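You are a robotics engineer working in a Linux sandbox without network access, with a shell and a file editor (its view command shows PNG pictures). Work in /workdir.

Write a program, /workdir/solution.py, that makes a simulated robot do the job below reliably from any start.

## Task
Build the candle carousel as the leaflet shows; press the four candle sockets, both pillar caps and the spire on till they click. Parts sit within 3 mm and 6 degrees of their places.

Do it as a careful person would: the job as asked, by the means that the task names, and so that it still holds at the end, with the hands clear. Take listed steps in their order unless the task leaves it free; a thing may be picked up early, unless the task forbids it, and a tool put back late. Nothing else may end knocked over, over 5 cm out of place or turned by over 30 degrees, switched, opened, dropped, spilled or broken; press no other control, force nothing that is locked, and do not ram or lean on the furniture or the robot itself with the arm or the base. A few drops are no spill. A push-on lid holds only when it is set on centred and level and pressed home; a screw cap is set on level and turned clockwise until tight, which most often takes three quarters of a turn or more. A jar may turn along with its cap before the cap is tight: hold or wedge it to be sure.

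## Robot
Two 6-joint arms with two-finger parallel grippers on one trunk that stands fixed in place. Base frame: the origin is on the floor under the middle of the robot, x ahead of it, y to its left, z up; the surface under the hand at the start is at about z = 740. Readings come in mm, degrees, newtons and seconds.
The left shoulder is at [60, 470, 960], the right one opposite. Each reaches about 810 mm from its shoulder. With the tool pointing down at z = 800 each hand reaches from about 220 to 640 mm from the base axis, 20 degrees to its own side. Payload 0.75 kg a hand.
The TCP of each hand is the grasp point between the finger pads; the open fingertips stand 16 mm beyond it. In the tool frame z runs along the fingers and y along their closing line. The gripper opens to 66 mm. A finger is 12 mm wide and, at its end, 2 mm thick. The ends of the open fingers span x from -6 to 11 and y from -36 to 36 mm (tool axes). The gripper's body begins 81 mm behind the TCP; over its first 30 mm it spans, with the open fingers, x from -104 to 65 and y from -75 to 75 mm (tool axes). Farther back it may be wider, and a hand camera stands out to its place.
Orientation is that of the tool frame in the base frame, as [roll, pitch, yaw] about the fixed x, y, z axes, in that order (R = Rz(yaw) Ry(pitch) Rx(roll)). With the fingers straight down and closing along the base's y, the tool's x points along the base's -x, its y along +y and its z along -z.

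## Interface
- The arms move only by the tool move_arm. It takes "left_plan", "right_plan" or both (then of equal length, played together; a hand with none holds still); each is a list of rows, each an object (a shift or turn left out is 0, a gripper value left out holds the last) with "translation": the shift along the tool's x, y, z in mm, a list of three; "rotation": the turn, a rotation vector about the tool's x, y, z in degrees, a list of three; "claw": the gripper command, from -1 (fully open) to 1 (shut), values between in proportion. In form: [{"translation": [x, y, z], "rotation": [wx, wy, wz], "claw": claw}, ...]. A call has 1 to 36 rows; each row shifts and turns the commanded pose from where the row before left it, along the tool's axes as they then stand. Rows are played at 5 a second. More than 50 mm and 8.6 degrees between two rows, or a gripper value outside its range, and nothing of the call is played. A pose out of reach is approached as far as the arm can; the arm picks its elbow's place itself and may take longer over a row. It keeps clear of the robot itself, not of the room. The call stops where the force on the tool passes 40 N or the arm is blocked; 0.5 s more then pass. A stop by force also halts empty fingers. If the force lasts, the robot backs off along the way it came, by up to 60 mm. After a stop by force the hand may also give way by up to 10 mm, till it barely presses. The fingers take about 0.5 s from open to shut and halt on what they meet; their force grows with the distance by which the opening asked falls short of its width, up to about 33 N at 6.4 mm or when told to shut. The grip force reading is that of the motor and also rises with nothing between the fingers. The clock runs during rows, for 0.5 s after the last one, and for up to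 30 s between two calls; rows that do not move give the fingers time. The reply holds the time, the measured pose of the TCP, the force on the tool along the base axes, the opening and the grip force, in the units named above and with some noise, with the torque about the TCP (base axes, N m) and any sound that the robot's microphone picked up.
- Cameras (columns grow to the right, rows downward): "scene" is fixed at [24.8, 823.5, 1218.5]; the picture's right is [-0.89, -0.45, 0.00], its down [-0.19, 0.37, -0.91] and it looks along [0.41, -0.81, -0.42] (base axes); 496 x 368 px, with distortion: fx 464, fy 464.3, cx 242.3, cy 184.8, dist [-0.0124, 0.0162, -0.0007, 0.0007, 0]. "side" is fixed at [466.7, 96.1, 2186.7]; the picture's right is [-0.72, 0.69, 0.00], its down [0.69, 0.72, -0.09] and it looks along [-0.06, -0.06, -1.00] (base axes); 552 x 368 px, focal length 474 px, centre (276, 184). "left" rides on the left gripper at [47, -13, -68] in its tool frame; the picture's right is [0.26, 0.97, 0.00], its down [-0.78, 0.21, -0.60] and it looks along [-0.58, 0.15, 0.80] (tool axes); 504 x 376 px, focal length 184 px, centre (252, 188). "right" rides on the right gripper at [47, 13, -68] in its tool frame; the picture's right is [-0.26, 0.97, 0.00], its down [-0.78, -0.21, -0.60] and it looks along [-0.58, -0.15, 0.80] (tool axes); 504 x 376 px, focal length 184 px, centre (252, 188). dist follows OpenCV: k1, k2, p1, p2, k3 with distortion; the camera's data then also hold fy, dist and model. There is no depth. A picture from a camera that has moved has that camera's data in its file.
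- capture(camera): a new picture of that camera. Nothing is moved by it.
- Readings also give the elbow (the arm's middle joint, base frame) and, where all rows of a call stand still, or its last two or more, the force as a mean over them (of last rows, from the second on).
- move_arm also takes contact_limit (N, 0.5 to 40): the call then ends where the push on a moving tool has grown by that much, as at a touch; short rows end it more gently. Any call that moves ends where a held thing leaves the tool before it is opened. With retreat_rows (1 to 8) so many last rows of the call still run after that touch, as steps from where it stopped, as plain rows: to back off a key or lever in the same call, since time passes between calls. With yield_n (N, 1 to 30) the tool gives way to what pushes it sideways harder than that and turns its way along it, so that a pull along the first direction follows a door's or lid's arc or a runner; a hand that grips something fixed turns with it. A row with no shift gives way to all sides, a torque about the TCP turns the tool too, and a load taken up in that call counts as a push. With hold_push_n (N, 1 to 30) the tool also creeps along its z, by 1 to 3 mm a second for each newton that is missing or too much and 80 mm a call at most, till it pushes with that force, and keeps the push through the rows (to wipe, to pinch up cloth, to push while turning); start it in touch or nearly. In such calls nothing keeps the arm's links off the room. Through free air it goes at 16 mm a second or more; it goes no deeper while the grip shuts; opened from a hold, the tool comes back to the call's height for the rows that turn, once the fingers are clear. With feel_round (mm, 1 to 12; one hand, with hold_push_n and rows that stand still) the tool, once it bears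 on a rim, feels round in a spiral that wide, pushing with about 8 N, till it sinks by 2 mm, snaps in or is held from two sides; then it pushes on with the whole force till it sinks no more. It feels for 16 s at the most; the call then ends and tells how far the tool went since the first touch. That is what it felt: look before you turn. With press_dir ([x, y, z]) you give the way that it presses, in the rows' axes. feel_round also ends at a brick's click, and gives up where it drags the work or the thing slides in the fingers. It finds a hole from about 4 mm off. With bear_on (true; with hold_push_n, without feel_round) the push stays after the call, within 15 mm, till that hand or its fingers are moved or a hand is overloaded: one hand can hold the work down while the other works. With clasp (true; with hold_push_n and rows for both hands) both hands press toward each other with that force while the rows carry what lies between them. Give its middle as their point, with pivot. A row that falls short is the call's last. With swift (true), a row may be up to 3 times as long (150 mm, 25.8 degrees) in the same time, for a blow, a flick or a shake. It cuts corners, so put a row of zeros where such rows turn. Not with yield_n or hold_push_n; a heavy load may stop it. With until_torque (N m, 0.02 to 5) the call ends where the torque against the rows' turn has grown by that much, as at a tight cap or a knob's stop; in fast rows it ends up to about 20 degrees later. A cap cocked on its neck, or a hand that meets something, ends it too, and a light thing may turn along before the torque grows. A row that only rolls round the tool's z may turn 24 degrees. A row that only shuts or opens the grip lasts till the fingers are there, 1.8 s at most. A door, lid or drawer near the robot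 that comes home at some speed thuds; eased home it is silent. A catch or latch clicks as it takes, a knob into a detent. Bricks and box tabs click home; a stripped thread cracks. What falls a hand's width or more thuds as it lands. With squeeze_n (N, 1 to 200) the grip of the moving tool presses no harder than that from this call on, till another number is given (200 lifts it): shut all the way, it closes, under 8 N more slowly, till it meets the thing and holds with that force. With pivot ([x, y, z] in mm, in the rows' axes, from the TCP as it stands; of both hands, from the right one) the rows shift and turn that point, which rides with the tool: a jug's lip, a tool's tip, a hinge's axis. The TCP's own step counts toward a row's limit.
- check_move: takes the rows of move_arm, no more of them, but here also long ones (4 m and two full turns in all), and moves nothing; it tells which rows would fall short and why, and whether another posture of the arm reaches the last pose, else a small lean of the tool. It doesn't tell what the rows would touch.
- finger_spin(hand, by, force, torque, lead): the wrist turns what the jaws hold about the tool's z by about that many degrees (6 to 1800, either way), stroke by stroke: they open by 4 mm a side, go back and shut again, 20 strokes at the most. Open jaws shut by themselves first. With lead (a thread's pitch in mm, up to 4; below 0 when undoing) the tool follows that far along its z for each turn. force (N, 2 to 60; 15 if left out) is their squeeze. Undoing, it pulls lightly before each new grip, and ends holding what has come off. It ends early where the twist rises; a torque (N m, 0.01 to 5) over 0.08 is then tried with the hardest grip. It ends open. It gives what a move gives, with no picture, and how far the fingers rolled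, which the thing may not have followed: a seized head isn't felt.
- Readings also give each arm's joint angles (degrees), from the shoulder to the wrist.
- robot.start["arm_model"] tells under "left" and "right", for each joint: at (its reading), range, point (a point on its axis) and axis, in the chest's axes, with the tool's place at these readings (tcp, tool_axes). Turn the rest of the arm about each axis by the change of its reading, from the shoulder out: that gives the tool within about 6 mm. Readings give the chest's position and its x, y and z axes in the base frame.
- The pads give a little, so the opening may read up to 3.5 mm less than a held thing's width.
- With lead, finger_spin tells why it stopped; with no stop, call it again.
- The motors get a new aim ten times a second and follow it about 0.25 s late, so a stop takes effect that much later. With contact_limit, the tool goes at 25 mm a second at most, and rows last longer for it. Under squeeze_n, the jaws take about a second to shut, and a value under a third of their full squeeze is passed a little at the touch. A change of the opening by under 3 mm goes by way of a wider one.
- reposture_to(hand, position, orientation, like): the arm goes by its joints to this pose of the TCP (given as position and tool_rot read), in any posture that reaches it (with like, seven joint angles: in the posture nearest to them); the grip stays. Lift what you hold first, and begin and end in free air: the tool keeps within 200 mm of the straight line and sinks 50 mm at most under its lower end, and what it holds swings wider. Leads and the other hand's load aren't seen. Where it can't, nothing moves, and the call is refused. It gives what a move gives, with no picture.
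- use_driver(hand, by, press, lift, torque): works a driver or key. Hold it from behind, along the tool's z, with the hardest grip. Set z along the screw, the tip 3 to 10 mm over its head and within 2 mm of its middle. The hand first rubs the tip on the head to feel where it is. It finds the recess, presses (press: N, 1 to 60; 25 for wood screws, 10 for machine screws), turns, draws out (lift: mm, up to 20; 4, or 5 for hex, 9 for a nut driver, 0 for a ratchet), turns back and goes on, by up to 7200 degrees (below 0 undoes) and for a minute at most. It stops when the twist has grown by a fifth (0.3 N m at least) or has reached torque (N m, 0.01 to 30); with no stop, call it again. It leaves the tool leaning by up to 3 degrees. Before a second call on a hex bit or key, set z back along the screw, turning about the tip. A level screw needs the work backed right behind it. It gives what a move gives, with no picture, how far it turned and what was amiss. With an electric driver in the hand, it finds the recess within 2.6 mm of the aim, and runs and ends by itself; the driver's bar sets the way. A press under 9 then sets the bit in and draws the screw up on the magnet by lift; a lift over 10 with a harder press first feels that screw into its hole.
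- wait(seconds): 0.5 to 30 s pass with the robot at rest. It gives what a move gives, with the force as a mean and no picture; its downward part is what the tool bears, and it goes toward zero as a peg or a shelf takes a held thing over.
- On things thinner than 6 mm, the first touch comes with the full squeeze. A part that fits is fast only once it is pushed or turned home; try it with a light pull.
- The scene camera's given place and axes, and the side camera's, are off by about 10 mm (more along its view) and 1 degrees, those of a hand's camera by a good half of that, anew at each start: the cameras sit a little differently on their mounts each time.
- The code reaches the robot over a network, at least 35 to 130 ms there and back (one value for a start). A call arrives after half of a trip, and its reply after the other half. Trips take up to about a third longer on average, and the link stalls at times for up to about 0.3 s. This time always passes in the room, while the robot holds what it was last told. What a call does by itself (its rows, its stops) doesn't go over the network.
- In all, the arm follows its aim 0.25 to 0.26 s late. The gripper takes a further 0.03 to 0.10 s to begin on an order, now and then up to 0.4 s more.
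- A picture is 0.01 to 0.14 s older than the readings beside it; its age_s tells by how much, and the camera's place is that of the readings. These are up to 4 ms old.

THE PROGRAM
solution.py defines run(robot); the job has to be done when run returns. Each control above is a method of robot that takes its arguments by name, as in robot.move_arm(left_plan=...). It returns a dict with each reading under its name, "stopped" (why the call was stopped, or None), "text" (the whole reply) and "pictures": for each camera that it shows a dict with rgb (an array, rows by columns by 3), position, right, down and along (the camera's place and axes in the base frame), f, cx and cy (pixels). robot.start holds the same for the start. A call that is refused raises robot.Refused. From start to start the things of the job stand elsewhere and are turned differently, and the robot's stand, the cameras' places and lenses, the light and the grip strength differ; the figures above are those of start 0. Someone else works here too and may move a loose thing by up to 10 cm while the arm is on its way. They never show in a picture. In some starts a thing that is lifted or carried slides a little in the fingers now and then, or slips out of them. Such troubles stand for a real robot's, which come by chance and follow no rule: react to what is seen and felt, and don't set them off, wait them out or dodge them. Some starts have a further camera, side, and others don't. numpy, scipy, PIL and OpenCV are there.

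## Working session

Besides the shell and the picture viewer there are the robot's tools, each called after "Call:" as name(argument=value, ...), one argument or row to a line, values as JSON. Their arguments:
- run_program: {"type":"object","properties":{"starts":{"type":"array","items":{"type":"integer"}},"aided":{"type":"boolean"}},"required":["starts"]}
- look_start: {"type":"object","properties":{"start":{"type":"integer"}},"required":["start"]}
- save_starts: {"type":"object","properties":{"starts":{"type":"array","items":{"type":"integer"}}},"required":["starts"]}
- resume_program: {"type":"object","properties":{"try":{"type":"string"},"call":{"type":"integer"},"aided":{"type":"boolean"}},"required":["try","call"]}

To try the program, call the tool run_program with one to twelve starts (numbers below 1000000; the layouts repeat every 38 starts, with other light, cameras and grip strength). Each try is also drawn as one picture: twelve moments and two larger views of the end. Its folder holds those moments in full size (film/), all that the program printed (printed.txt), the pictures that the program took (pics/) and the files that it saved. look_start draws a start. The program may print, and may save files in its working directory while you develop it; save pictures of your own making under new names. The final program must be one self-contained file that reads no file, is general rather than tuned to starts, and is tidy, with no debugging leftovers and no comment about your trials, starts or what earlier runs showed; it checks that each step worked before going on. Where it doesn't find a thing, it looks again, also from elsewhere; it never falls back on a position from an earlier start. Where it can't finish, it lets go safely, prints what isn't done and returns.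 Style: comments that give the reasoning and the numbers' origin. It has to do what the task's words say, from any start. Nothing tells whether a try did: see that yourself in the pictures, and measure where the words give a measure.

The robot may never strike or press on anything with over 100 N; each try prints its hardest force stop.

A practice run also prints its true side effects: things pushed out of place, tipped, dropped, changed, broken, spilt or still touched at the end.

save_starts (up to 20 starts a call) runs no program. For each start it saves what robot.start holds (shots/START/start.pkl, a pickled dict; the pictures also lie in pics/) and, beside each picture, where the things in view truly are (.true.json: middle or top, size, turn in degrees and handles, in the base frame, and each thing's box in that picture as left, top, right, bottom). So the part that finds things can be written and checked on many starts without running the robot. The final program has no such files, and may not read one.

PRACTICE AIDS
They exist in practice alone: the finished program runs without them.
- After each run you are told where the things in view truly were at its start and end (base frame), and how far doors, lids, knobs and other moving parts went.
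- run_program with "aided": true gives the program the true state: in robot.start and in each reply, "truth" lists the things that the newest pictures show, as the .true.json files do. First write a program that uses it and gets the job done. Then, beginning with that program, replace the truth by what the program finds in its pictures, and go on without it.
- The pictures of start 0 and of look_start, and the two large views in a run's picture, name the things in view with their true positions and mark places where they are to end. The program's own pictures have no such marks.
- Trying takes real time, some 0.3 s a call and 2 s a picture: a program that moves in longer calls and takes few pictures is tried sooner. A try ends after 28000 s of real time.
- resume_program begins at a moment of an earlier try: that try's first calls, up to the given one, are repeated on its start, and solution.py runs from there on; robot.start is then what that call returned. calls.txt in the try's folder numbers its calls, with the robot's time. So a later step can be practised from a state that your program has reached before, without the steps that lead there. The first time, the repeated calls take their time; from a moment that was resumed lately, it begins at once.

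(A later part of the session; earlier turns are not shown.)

View /workdir/tmp/a.png

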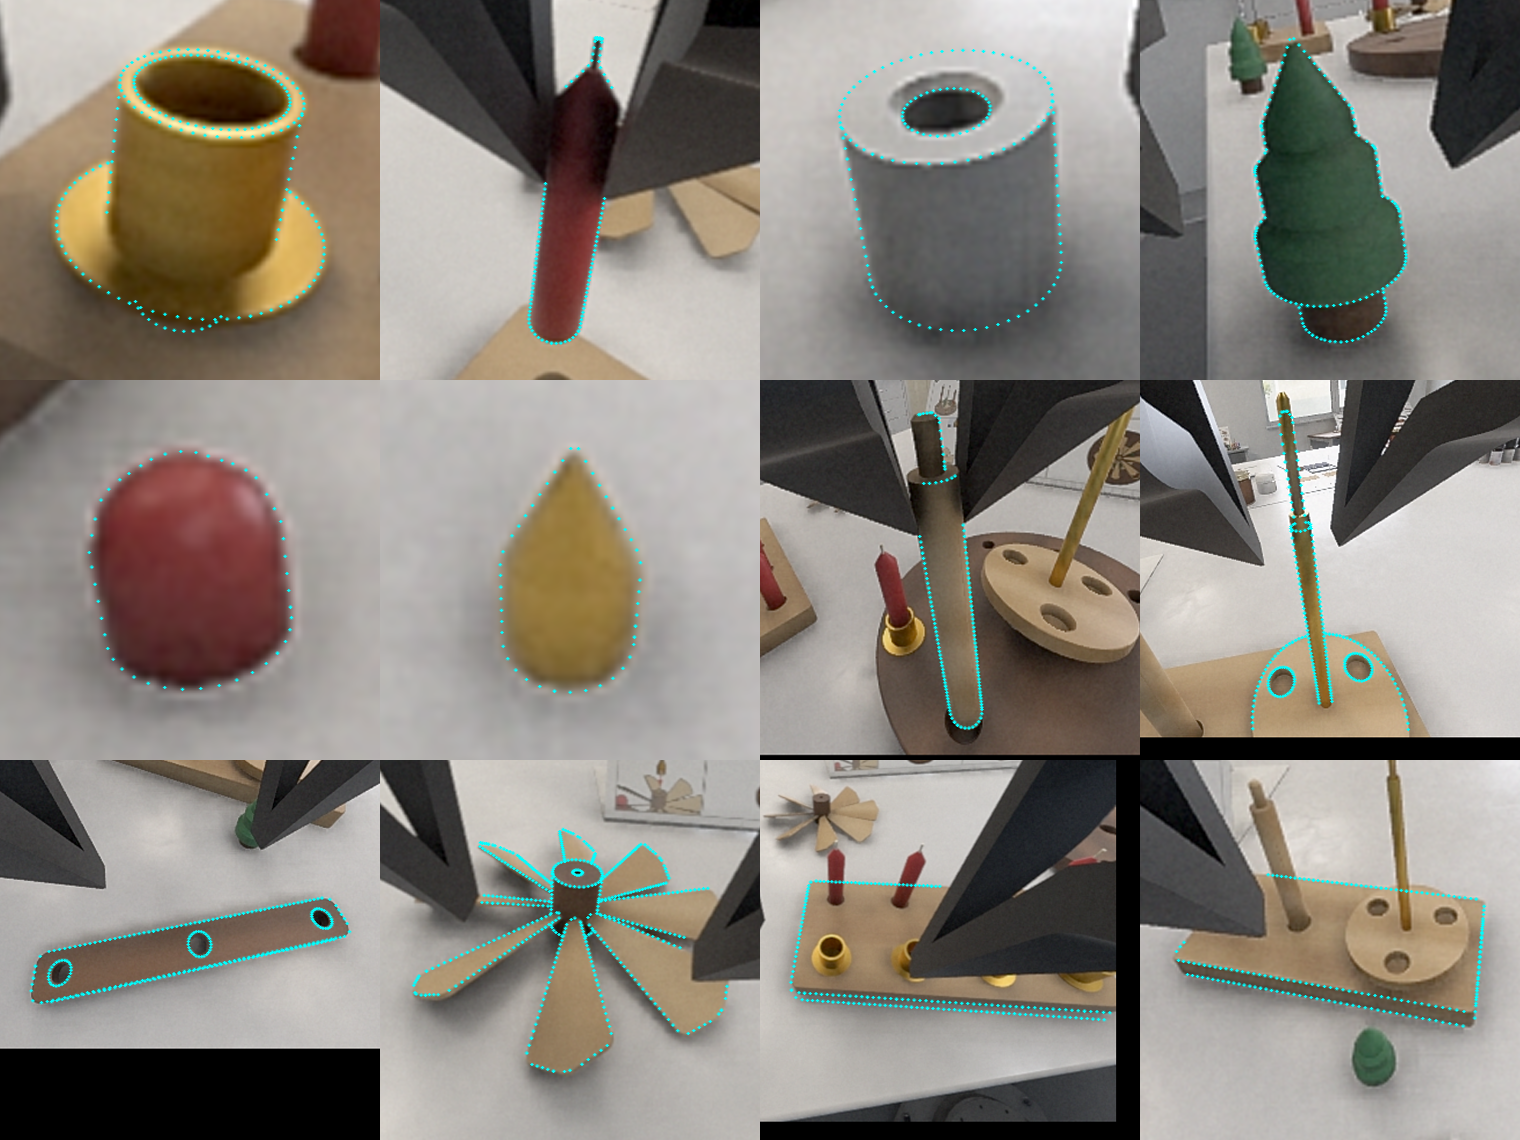

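```bash
cd /workdir && ls && wc -l src/* dev/* && cat src/p0_head.py src/p1_geometry.py src/p2_arm.py
```

```text
dev
pics
runs
shots
solution.py
src
start0
tmp
    9 src/p0_head.py
  165 src/p1_geometry.py
  154 src/p2_arm.py
  196 src/p3_shapes.py
  255 src/p4_vision.py
  102 src/p5_calibration.py
   76 dev/e1.py
   30 dev/e2.py
    6 dev/ed.py
   63 dev/lab.py
   10 dev/trace.py
   68 dev/x0.py
 1134 total
"""Builds the candle carousel."""
import functools
import itertools

import cv2
import numpy as np
from scipy.spatial import ConvexHull
from scipy.spatial.transform import Rotation

# ---------------------------------------------------------------------------
# Geometry. Poses are 4x4 matrices, lengths are mm, angles are radians unless a
# name says otherwise. Most functions take stacks of poses as well as one.
# ---------------------------------------------------------------------------
DEG = np.pi / 180
UP = np.array([0.0, 0.0, 1.0])
TABLE = 740.0


def norm(v):
    return np.sqrt((np.asarray(v, float) ** 2).sum(-1))


def unit(v):
    return v / np.maximum(norm(v), 1e-9)[..., None]


def wrap(angle, period=2 * np.pi):
    return (angle + period / 2) % period - period / 2


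def bearing(v):
    return np.arctan2(v[..., 1], v[..., 0])


def heading(angle):
    return np.stack([np.cos(angle), np.sin(angle), np.zeros_like(angle, float)], -1)


def shift(v):
    v = np.asarray(v, float)
    pose = np.zeros(v.shape[:-1] + (4, 4)) + np.eye(4)
    pose[..., :3, 3] = v
    return pose


def lift(height):
    return shift(np.multiply.outer(height, UP))


def turn(axis, angle):
    """A turn about the x (0), y (1) or z (2) axis."""
    pose = np.zeros(np.shape(angle) + (4, 4)) + np.eye(4)
    i, j = (axis + 1) % 3, (axis + 2) % 3
    pose[..., i, i] = pose[..., j, j] = np.cos(angle)
    pose[..., j, i] = np.sin(angle)
    pose[..., i, j] = -np.sin(angle)
    return pose


def spin(rotation_vector):
    v = np.asarray(rotation_vector, float)
    pose = np.zeros(v.shape[:-1] + (4, 4)) + np.eye(4)
    matrices = Rotation.from_rotvec(v.reshape(-1, 3)).as_matrix()
    pose[..., :3, :3] = matrices.reshape(v.shape[:-1] + (3, 3))
    return pose


def inverse(pose):
    return np.linalg.inv(pose)


def origin(pose):
    return pose[..., :3, 3]


def carry(pose, points):
    """Points given in a pose's frame, in the frame that the pose is given in."""
    points = np.asarray(points, float)
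    if points.ndim == 1:
        return pose[..., :3, :3] @ points + origin(pose)
    return points @ np.swapaxes(pose[..., :3, :3], -1, -2) + origin(pose)[..., None, :]


def nudged(pose, step):
    """The pose shifted by step[:3] and turned about its origin by step[3:], in base axes."""
    step = np.asarray(step, float)
    moved = spin(step[..., 3:]) @ pose
    moved[..., :3, 3] = origin(pose) + step[..., :3]
    return moved


def step_between(start, end):
    """The step for which nudged(start, step) is end."""
    rotation = Rotation.from_matrix(end[:3, :3] @ start[:3, :3].T)
    return np.r_[origin(end) - origin(start), rotation.as_rotvec()]


def lean(pose):
    return np.arccos(np.clip(pose[..., 2, 2], -1, 1))


def yaw_of(pose):
    return bearing(pose[..., :3, 0])


def standing(position, yaw=0.0):
    return shift(position) @ turn(2, yaw)


def hand_attitude(yaw, tilt):
    """Fingers down, then tilted forward along yaw; the pads stay upright planes."""
    return turn(2, yaw) @ turn(1, np.pi - np.asarray(tilt))


# ---------------------------------------------------------------------------
# Kinematics. The link lengths are those of robot.start["arm_model"].
# ---------------------------------------------------------------------------
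SIDES = {"left": 1, "right": -1}
UPPER_ARM = np.array([59.55, 0.0, 300.0])
FOREARM = 300.0
HAND_LENGTH = 199.7
JOINT_AXES = (2, 1, 1, 2, 1, 2)
# Narrower than the joints' ranges: the elbow and the wrist's pitch keep away from
# the stretched positions, where the robot's own tracking of a pose gets poor.
JOINT_LOW = np.array([-150, -50, 33, -160, 16, -165]) * DEG
JOINT_HIGH = np.array([150, 68, 160, 160, 121, 165]) * DEG


def shoulder(side):
    return np.array([60.0, 470.0 * SIDES[side], 960.0])


def joint_frames(side, q):
    """The frames of the six joints and, last, that of the tool."""
    q = np.asarray(q, float)
    links = (0 * UP, UPPER_ARM, FOREARM * UP, 0 * UP, 0 * UP, HAND_LENGTH * UP)
    pose, frames = shift(shoulder(side)), []
    for j, (axis, link) in enumerate(zip(JOINT_AXES, links)):
        frames.append(pose @ turn(axis, q[..., j]))
        pose = frames[-1] @ shift(link)
    return frames + [pose]


def forward(side, q):
    return joint_frames(side, q)[-1]


def jacobian(side, q, point):
    """How a point that rides with the tool shifts, and the tool turns, with each joint."""
    frames = joint_frames(side, q)
    axes = np.array([frame[:3, axis] for frame, axis in zip(frames, JOINT_AXES)])
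    levers = point - np.array([origin(frame) for frame in frames[:6]])
    return np.c_[np.cross(axes, levers), axes].T


def backward(side, pose):
    """Joint angles for a tool pose, elbow up. Out of reach, the elbow comes out stretched."""
    wrist = origin(pose) - HAND_LENGTH * pose[..., :3, 2] - shoulder(side)
    upper, crook = norm(UPPER_ARM), np.arctan2(UPPER_ARM[0], UPPER_ARM[2])
    cosine = (norm(wrist) ** 2 - upper ** 2 - FOREARM ** 2) / (2 * upper * FOREARM)
    bend = np.arccos(np.clip(cosine, -1, 1))
    waist = bearing(wrist)
    pitch = (np.arctan2(norm(wrist[..., :2]), wrist[..., 2]) - crook
             - np.arctan2(FOREARM * np.sin(bend), upper + FOREARM * np.cos(bend)))
    m = turn(1, -(pitch + bend + crook)) @ turn(2, -waist) @ pose
    return np.stack([waist, pitch, bend + crook, np.arctan2(m[..., 1, 2], m[..., 0, 2]),
                     lean(m), np.arctan2(m[..., 2, 1], -m[..., 2, 0])], -1)


def joint_room(q):
    """How far the tightest joint is from its limit; negative where it is beyond."""
    return np.minimum(q - JOINT_LOW, JOINT_HIGH - q).min(-1)


# ---------------------------------------------------------------------------
# One arm. Its readings are off by a fixed angle in each joint, and each joint is
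# a soft spring with dry friction, so all aims are worked out joint by joint.
# ---------------------------------------------------------------------------
# Joint springs in N mm per radian. They give the 0.15 N/mm sideways and 0.7 N/mm
# downwards with which the tool yields.
STIFFNESS = np.array([43, 265, 227, 78, 37, 10.4]) * 1000
FULL_OPENING = 66.0
ROWS_PER_CALL = 36


class Trouble(Exception):
    """A step did not work out; the caller may look again and retry."""


def trailing(q, way):
    """Joint angle minus aim, for joints that last moved the given way (+1 or -1).

    Gravity and load-dependent friction make the shoulder's share grow as it leans out.
    """
    load = max(np.sin(q[1] + 0.2), -0.3)
    rising = [-0.2, 0.4 * load, 0.0, -0.25, -0.3, -0.25]
    falling = [0.2, 1.15 + 1.35 * load, 0.9, 0.25, 0.5, 0.25]
    return np.where(way > 0, rising, falling) * DEG


class Arm:
    def __init__(self, robot, side):
        self.robot, self.side = robot, side
        self.errors = np.zeros(12)  # six joint offsets, then the camera's shift and turn
        self.way = np.ones(6)       # the direction in which each joint last moved
        self.trim = np.zeros(6)     # what trailing() misses here, found in free air
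        self.held = None
        self.grip = None            # pose of the held thing in the tool's frame
        self.heard = ""
        self.read(robot.start)
        self.aim = self.reading.copy()
        self.anchor()

    @property
    def q(self):
        return self.reading + self.errors[:6]

    @property
    def pose(self):
        return forward(self.side, self.q)

    def mirrored(self, angles):
        """The robot counts its three roll joints the other way round on the left."""
        return angles * np.where(np.array(JOINT_AXES) == 2, -SIDES[self.side], 1)

    def read(self, reply):
        """Takes over a reply. The tool's place refines the joint angles, rounded to 0.1 degree."""
        self.reply = reply
        q = self.mirrored(np.delete(reply[self.side + "_joint angles"], 2) * DEG)
        rotation = Rotation.from_euler("xyz", reply[self.side + "_tool_rot"], degrees=True)
        told = shift(reply[self.side + "_position"]) @ spin(rotation.as_rotvec())
        noise = np.r_[[0.08] * 3, [0.06 * DEG] * 3, [0.03 * DEG] * 6]
        slopes = np.r_[jacobian(self.side, q, origin(told)), np.eye(6)]
        misses = np.r_[step_between(forward(self.side, q), told), np.zeros(6)]
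        self.reading = q + np.linalg.lstsq(slopes / noise[:, None], misses / noise, rcond=None)[0]
        self.opening = reply[self.side + "_grip_width"]
        self.heard += reply.get("text", "").lower()

    def anchor(self):
        """Rows are relative, so this tells the robot our aim outright: stay where you are."""
        self.aim = self.reading - (trailing(self.q, self.way) + trailing(self.q, -self.way)) / 2
        pose = forward(self.side, self.aim)
        self.read(self.robot.reposture_to(
            hand=self.side, position=origin(pose).tolist(),
            orientation=Rotation.from_matrix(pose[:3, :3]).as_euler("xyz", degrees=True).tolist(),
            like=np.insert(self.mirrored(self.aim) / DEG, 2, 0).tolist()))

    def play(self, aims, opening=None):
        """Sends joint aims as rows, one each where the rows' size limits allow."""
        rows = []
        for aim in aims:
            stride = step_between(forward(self.side, self.aim), forward(self.side, aim))
            count = int(max(norm(stride[:3]) / 44, norm(stride[3:]) / (7.5 * DEG))) + 1
            poses = forward(self.side, np.linspace(self.aim, aim, count + 1))
            for before, after in zip(poses, poses[1:]):
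                step = step_between(np.eye(4), inverse(before) @ after)
                rows.append({"translation": step[:3].tolist(), "rotation": (step[3:] / DEG).tolist()})
            self.aim = aim
        if opening is not None:
            for row, width in zip(rows, np.atleast_1d(opening)):
                row["claw"] = float(np.clip(1 - 2 * width / FULL_OPENING, -1, 1))
        for first in range(0, len(rows), ROWS_PER_CALL):
            self.read(self.robot.move_arm(**{self.side + "_plan": rows[first:first + ROWS_PER_CALL]}))
            stopped = self.reply["stopped"]
            if stopped:
                self.anchor()
                raise Trouble(f"the {self.side} arm was stopped: {stopped}")

    def follow(self, path, force=None, opening=None):
        """Moves through true joint angles, taking up each joint's slack where it reverses.

        A force (N, at the TCP; one per point of the path) is added by winding up the joints'
        springs, which unlike a deeper aim does not also bend the wrist.
        """
        aims, last = [], self.q
        for i, q in enumerate(path):
            moving = abs(q - last) > 0.04 * DEG
            self.way = np.where(moving, np.sign(q - last), self.way)
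            last = np.where(moving, q, last)
            aims.append(q - self.errors[:6] - trailing(q, self.way) - self.trim)
            if force is not None:
                slopes = jacobian(self.side, q, origin(forward(self.side, q)))
                aims[-1] += force[i] @ slopes[:3] / STIFFNESS
        self.play(aims + aims[-1:], opening)

    def retrim(self):
        self.trim = self.reading - self.aim - trailing(self.q, self.way)

    def line_to(self, goal, stride, start=None):
        """Joint angles along a straight line, about stride mm apart, easing in and out."""
        start = self.pose if start is None else start
        step = step_between(start, goal)
        count = int((norm(step[:3]) + 150 * norm(step[3:])) / stride) + 2
        shares = (1 - np.cos(np.linspace(0, np.pi, count + 1)[1:])) / 2
        return backward(self.side, nudged(start, shares[:, None] * step))

    def set_opening(self, width, rows=1):
        """Moves the fingers alone, spread over so many rows."""
        self.play([self.aim] * (rows + 2), np.linspace(self.opening, width, rows + 1)[1:])

    def settle(self, goal, point=0 * UP, tolerance=0.4, tries=6):
        """Corrects in free air till a point of the tool is level with and over its goal.

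        A joint that has to cross its slack answers less surely than one that goes on, so
        of all sets of joints the one with the least expected miss makes each correction.
        """
        weights = np.r_[1, 1, 0.3, [0.5 / DEG] * 3]
        for attempt in range(tries + 1):
            self.retrim()
            miss = step_between(self.pose @ shift(point), goal @ shift(point))
            TRACE("settle", self.side, attempt, miss[:3], miss[3:] / DEG, self.way, self.trim / DEG)
            if (norm(miss[:2]) < tolerance and abs(miss[2]) < 1.5 + tolerance
                    and norm(miss[3:]) < (0.8 + tolerance) * DEG) or attempt == tries:
                return norm(miss[:2])
            slopes = jacobian(self.side, self.q, carry(self.pose, point)) * weights[:, None]
            slack = abs(trailing(self.q, self.way) - trailing(self.q, -self.way))
            options = []
            for used in itertools.product((0, 1), repeat=6):
                a = slopes * used
                move = np.linalg.solve(a.T @ a + np.eye(6) * (0.15 / DEG) ** 2, a.T @ (miss * weights))
                doubt = 0.25 * slack * (move * self.way < 0) + 0.1 * abs(move)
                cost = norm(a @ move - miss * weights) ** 2 + norm(norm(slopes.T) * doubt) ** 2
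                options.append((cost, move))
            move = min(options, key=lambda option: option[0])[1]
            self.way = np.where(move != 0, np.sign(move), self.way)
            self.follow([self.q + move / 2, self.q + move])
```

```bash
cd /workdir && cat src/p3_shapes.py
```

```text
# ---------------------------------------------------------------------------
# Shapes of the parts and of the hand, measured from close pictures. A shape's
# origin is the middle of its underside. A solid is a convex body given by planes
# (normal, offset), padded to one length so that many can be tested at once.
# ---------------------------------------------------------------------------
PLANES = 18


def solid(corners):
    planes = np.unique(ConvexHull(corners).equations.round(5), axis=0)
    return np.resize(planes, (PLANES, 4))


def box_corners(xs, ys, zs):
    return np.array(list(itertools.product(xs, ys, zs)), float)


def ring(radius, z, count):
    return radius * heading(np.arange(count) * 2 * np.pi / count) + z * UP


def distance_to(solids, points):
    """From each point to the nearest solid; negative inside, and too small off a corner."""
    heights = points.astype(np.float32) @ solids[..., :3].reshape(-1, 3).T.astype(np.float32)
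    heights += solids[..., 3].ravel()
    return heights.reshape(points.shape[:-1] + solids.shape[:2]).max(-1).min(-1)


class Shape:
    """A turned profile of (radius, z) and flat plates, with round holes (x, y, z, radius) on top.

    A plate is (pose, outline, thickness), its outline running anticlockwise.
    """

    def __init__(self, name, colours, profile=(), plates=(), holes=(), symmetry=None):
        self.name, self.colours, self.symmetry = name, colours, symmetry
        self.profile = np.array(profile, float).reshape(-1, 2)
        self.holes = np.array(holes, float).reshape(-1, 4)
        slopes = np.diff(self.profile, axis=0)
        self.normals = unit(np.c_[slopes[:, 1], -slopes[:, 0]])
        solids, broad, balls, skin, ridges = [], [], [np.zeros((0, 4))], [], []
        for (r0, z0), (r1, z1) in zip(self.profile, self.profile[1:]):
            if z1 > z0:
                solids.append(solid(np.r_[ring(max(r0, 0.1), z0, 16), ring(max(r1, 0.1), z1, 16)]))
                broad.append(max(r0, r1) > 20)
                levels = np.linspace([r0, z0], [r1, z1], int((z1 - z0) / 7) + 2)
                skin += [ring(r, z, int(r / 1.5) + 3) for r, z in levels]
                if not broad[-1]:
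                    balls.append(np.c_[0 * levels, levels[:, ::-1]])
        for pose, outline, thickness in plates:
            low = carry(pose, np.c_[outline, np.zeros(len(outline))])
            top = pose[:3, 2]
            high = low + thickness * top
            solids.append(solid(np.r_[low, high]))
            broad.append(True)
            walls = unit(np.cross(np.roll(low, -1, 0) - low, top))
            for rim, face in ((high, top), (low, -top)):
                for a, b, wall in zip(rim, np.roll(rim, -1, 0), walls):
                    ridges.append((a, b, face, wall, [thickness] * 3))
                    skin.append(np.linspace(a, b, int(norm(b - a) / 12) + 2)[:-1])
        self.solids = np.array(solids)
        self.broad = self.solids[broad]     # tested against the hand's corners
        self.balls = np.concatenate(balls)  # (x, y, z, radius), tested against the hand's faces
        self.skin = np.unique(np.concatenate(skin).round(1), axis=0)
        self.ridges = np.array(ridges).reshape(-1, 5, 3)
        self.height = self.skin[:, 2].max()
        self.radius = norm(self.skin[:, :2]).max()
        self.middle = self.height / 2 * UP
        self.size = norm(self.skin - self.middle).max()

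    def edges(self, eye, spacing):
        """Samples of the edges that face an eye, all in the shape's frame.

        Each row is: point, tangent, a direction into the material, a weight (lower for a
        crease, whose two sides may be shaded alike), and whether a twist of the shape moves it.
        """
        rows = []

        def add(points, tangents, first, second, crease):
            first, second = first + 0 * points, second + 0 * points
            facing = 1 * (((eye - points) * first).sum(1) > 0) + (((eye - points) * second).sum(1) > 0)
            weights = np.array([0, 1, crease])[facing]
            rows.append(np.c_[points, tangents + 0 * points, -first - second, weights][weights > 0])

        def spokes_for(radius):
            return ring(1, 0, int(2 * np.pi * radius / spacing) + 6)

        for (r, z), below, above in zip(self.profile[1:], self.normals, self.normals[1:]):
            if below[0] * above[1] > below[1] * above[0]:
                out = spokes_for(r)
                add(r * out + z * UP, np.cross(UP, out), below[0] * out + below[1] * UP,
                    above[0] * out + above[1] * UP, 0.5 * (below @ above < 0.4))
        for (r0, z0), (r1, z1), (nr, nz) in zip(self.profile, self.profile[1:], self.normals):
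            if nr > 0.2 and abs(r0 - nz * (eye[2] - z0) / nr) < norm(eye[:2]):
                half = np.arccos((r0 - nz * (eye[2] - z0) / nr) / norm(eye[:2]))
                count = int((z1 - z0) / spacing + 0.5)
                for out in heading(bearing(eye) + np.array([half, -half])):
                    a, along = r0 * out + z0 * UP, (r1 - r0) * out + (z1 - z0) * UP
                    points = a + np.outer(np.arange(count) + 0.5, along) / max(count, 1)
                    rows.append(np.c_[points, np.tile(np.r_[unit(along), -nr * out - nz * UP, 1], (count, 1))])
        turned = sum(map(len, rows))
        for a, b, face, wall, thickness in self.ridges:
            points = np.linspace(a, b, int(norm(b - a) / spacing) + 2)[1:-1]
            add(points, unit(b - a), face, wall, 0.5 * (thickness[0] > 5))
        for hole in self.holes[self.holes[:, 2] < eye[2]]:
            out = spokes_for(1.5 * hole[3])
            rows.append(np.c_[hole[:3] + hole[3] * out, np.cross(UP, out), out, np.ones(len(out))])
        rows = np.concatenate(rows)
        return np.c_[rows, np.arange(len(rows)) >= turned]


def board(length, width, thickness, corner):
    x, y = length / 2, width / 2
    half = [(x - corner, -y), (x, corner - y), (x, y - corner), (x - corner, y)]
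    return np.eye(4), np.r_[half, -np.array(half)], thickness


def fan_blades():
    half = np.array([(11, 3.5), (70, 15.5), (79.5, 7)])
    outline = np.r_[half * [1, -1], half[::-1]]
    return [(turn(2, k * 45 * DEG) @ lift(11.0) @ turn(0, 35 * DEG) @ lift(-0.8), outline, 1.6) for k in range(8)]


SOCKET_HOLES = carry(turn(2, 45 * DEG), ring(80.6, 18, 4))
PILLAR_HOLES = ring(72, 18, 2)
TREE_HOLES = ring(30, 30, 3)

BASE = Shape("base", ["dark"], [(0, 0), (93, 0), (99.75, 3.5), (99.75, 16.5), (98.4, 18), (0, 18)],
             holes=[(*p, 6.15) for p in SOCKET_HOLES] + [(*p, 9.1) for p in PILLAR_HOLES] + [(0, 0, 18, 11.15)],
             symmetry=np.pi)
SOCKET = Shape("candle socket", ["brass"],
               [(0, 0), (5, 0), (5, 8), (14, 8), (14, 9.5), (9, 11), (9, 26), (0, 26)], holes=[(0, 0, 26, 7.6)])
CANDLE = Shape("candle", ["red"], [(0, 0), (5.5, 0), (6.5, 1), (6.5, 60), (0.7, 68), (0.6, 73), (0, 73)])
BUSH = Shape("bush", ["white"], [(0, 0), (9.2, 0), (10, 0.8), (10, 20), (0, 20)], holes=[(0, 0, 18.5, 4.3)])
TREE = Shape("tree", ["green"], [(0, 0), (8, 0), (8, 8), (13, 8), (13, 16), (10.5, 22), (10.5, 31),
                                 (8, 35), (8, 39), (0, 52)])
PILLAR = Shape("pillar", ["wood"], [(0, 0), (7, 0), (8, 1), (8, 128), (4, 128), (4, 146.5), (2.5, 148), (0, 148)])
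TURNTABLE = Shape("turntable", ["wood", "brass"],
                  [(0, 0), (4, 0), (4, 22), (46, 22), (46, 30), (4, 30), (4, 150), (2.2, 150), (2.2, 189),
                   (1, 191), (0, 191)], holes=[(*p, 9.5) for p in TREE_HOLES], symmetry=2 * np.pi / 3)
BAR = Shape("cross bar", ["dark"], plates=[board(170, 22, 10, 2.5)], symmetry=np.pi,
            holes=[(-72, 0, 10, 5.5), (0, 0, 10, 6), (72, 0, 10, 5.5)])
CAP = Shape("pillar cap", ["red"], [(0, 0), (9.5, 0), (9.5, 13), (7.8, 17.5), (4.3, 20.5), (0, 21.5)])
FAN = Shape("fan", ["wood", "dark"], [(0, 0), (11, 0), (11, 32), (0, 32)], fan_blades(),
            holes=[(0, 0, 32, 2.6)], symmetry=np.pi / 4)
SPIRE = Shape("spire", ["brass"], [(0, 0), (6.5, 0), (6.5, 15), (0, 33)])
CANDLE_RACK = Shape("candle rack", ["wood"], plates=[board(216, 104, 18, 2.5)], symmetry=2 * np.pi)
PILLAR_RACK = Shape("pillar rack", ["wood"], plates=[board(240, 100, 18, 2.5)], symmetry=2 * np.pi)

# What stands in each rack at the start, and where.
STOCK = {
    CANDLE_RACK: [(shape, shift([x, y, z])) for x in (-84, -28, 28, 84)
                  for shape, y, z in ((CANDLE, 28, 4), (SOCKET, -28, 10))],
    PILLAR_RACK: [(PILLAR, shift([-85, 0, 4])), (PILLAR, shift([-30, 0, 4])), (TURNTABLE, shift([60, 0, 9]))],
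}


def hand_corners(side, opening):
    """The hand as convex pieces in the tool's frame; the two fingers come first."""
    pieces = []
    for sign in (1, -1):
        pieces.append(np.concatenate([
            box_corners(xs, sign * (opening / 2 + np.array(ys)), [z])
            for z, xs, ys in ((16, (-1, 7), (0, 2)), (-20, (-14, 17), (3, 16)), (-50, (-28, 28), (5.5, 25)),
                              (-78, (-28, 28), (8, 25)))]))
    pieces.append(box_corners((-25, 25), (-75, 75), (-103, -75)))                # the fingers' rail
    pieces.append(box_corners((-110, 25), (-25, 25), (-140, -95)))               # the motor's box
    pieces.append(np.r_[ring(40, -235, 8), ring(40, -103, 8)])                   # the wrist
    pieces.append(box_corners((25, 68), -SIDES[side] * np.array([0, 30]), (-100, -71)))  # the camera
    return pieces


@functools.lru_cache(maxsize=None)
def hand_shape(side, opening):
    """The hand's solids, and points along their edges, for an opening in whole mm."""
    pieces = hand_corners(side, opening)
    between = [np.linspace(piece[:-4], piece[4:], 3)[1] for piece in pieces[:2]]
    return np.array([solid(piece) for piece in pieces]), np.concatenate(pieces + between)


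class Thing:
    """A shape at a pose. support is the rack or part that it stands in, if any."""

    def __init__(self, shape, pose, support=None):
        self.shape, self.pose, self.support = shape, pose, support
        self.built = False

    @property
    def middle(self):
        return carry(self.pose, self.shape.middle)

    @property
    def solids(self):
        return self.shape.solids @ inverse(self.pose)
```

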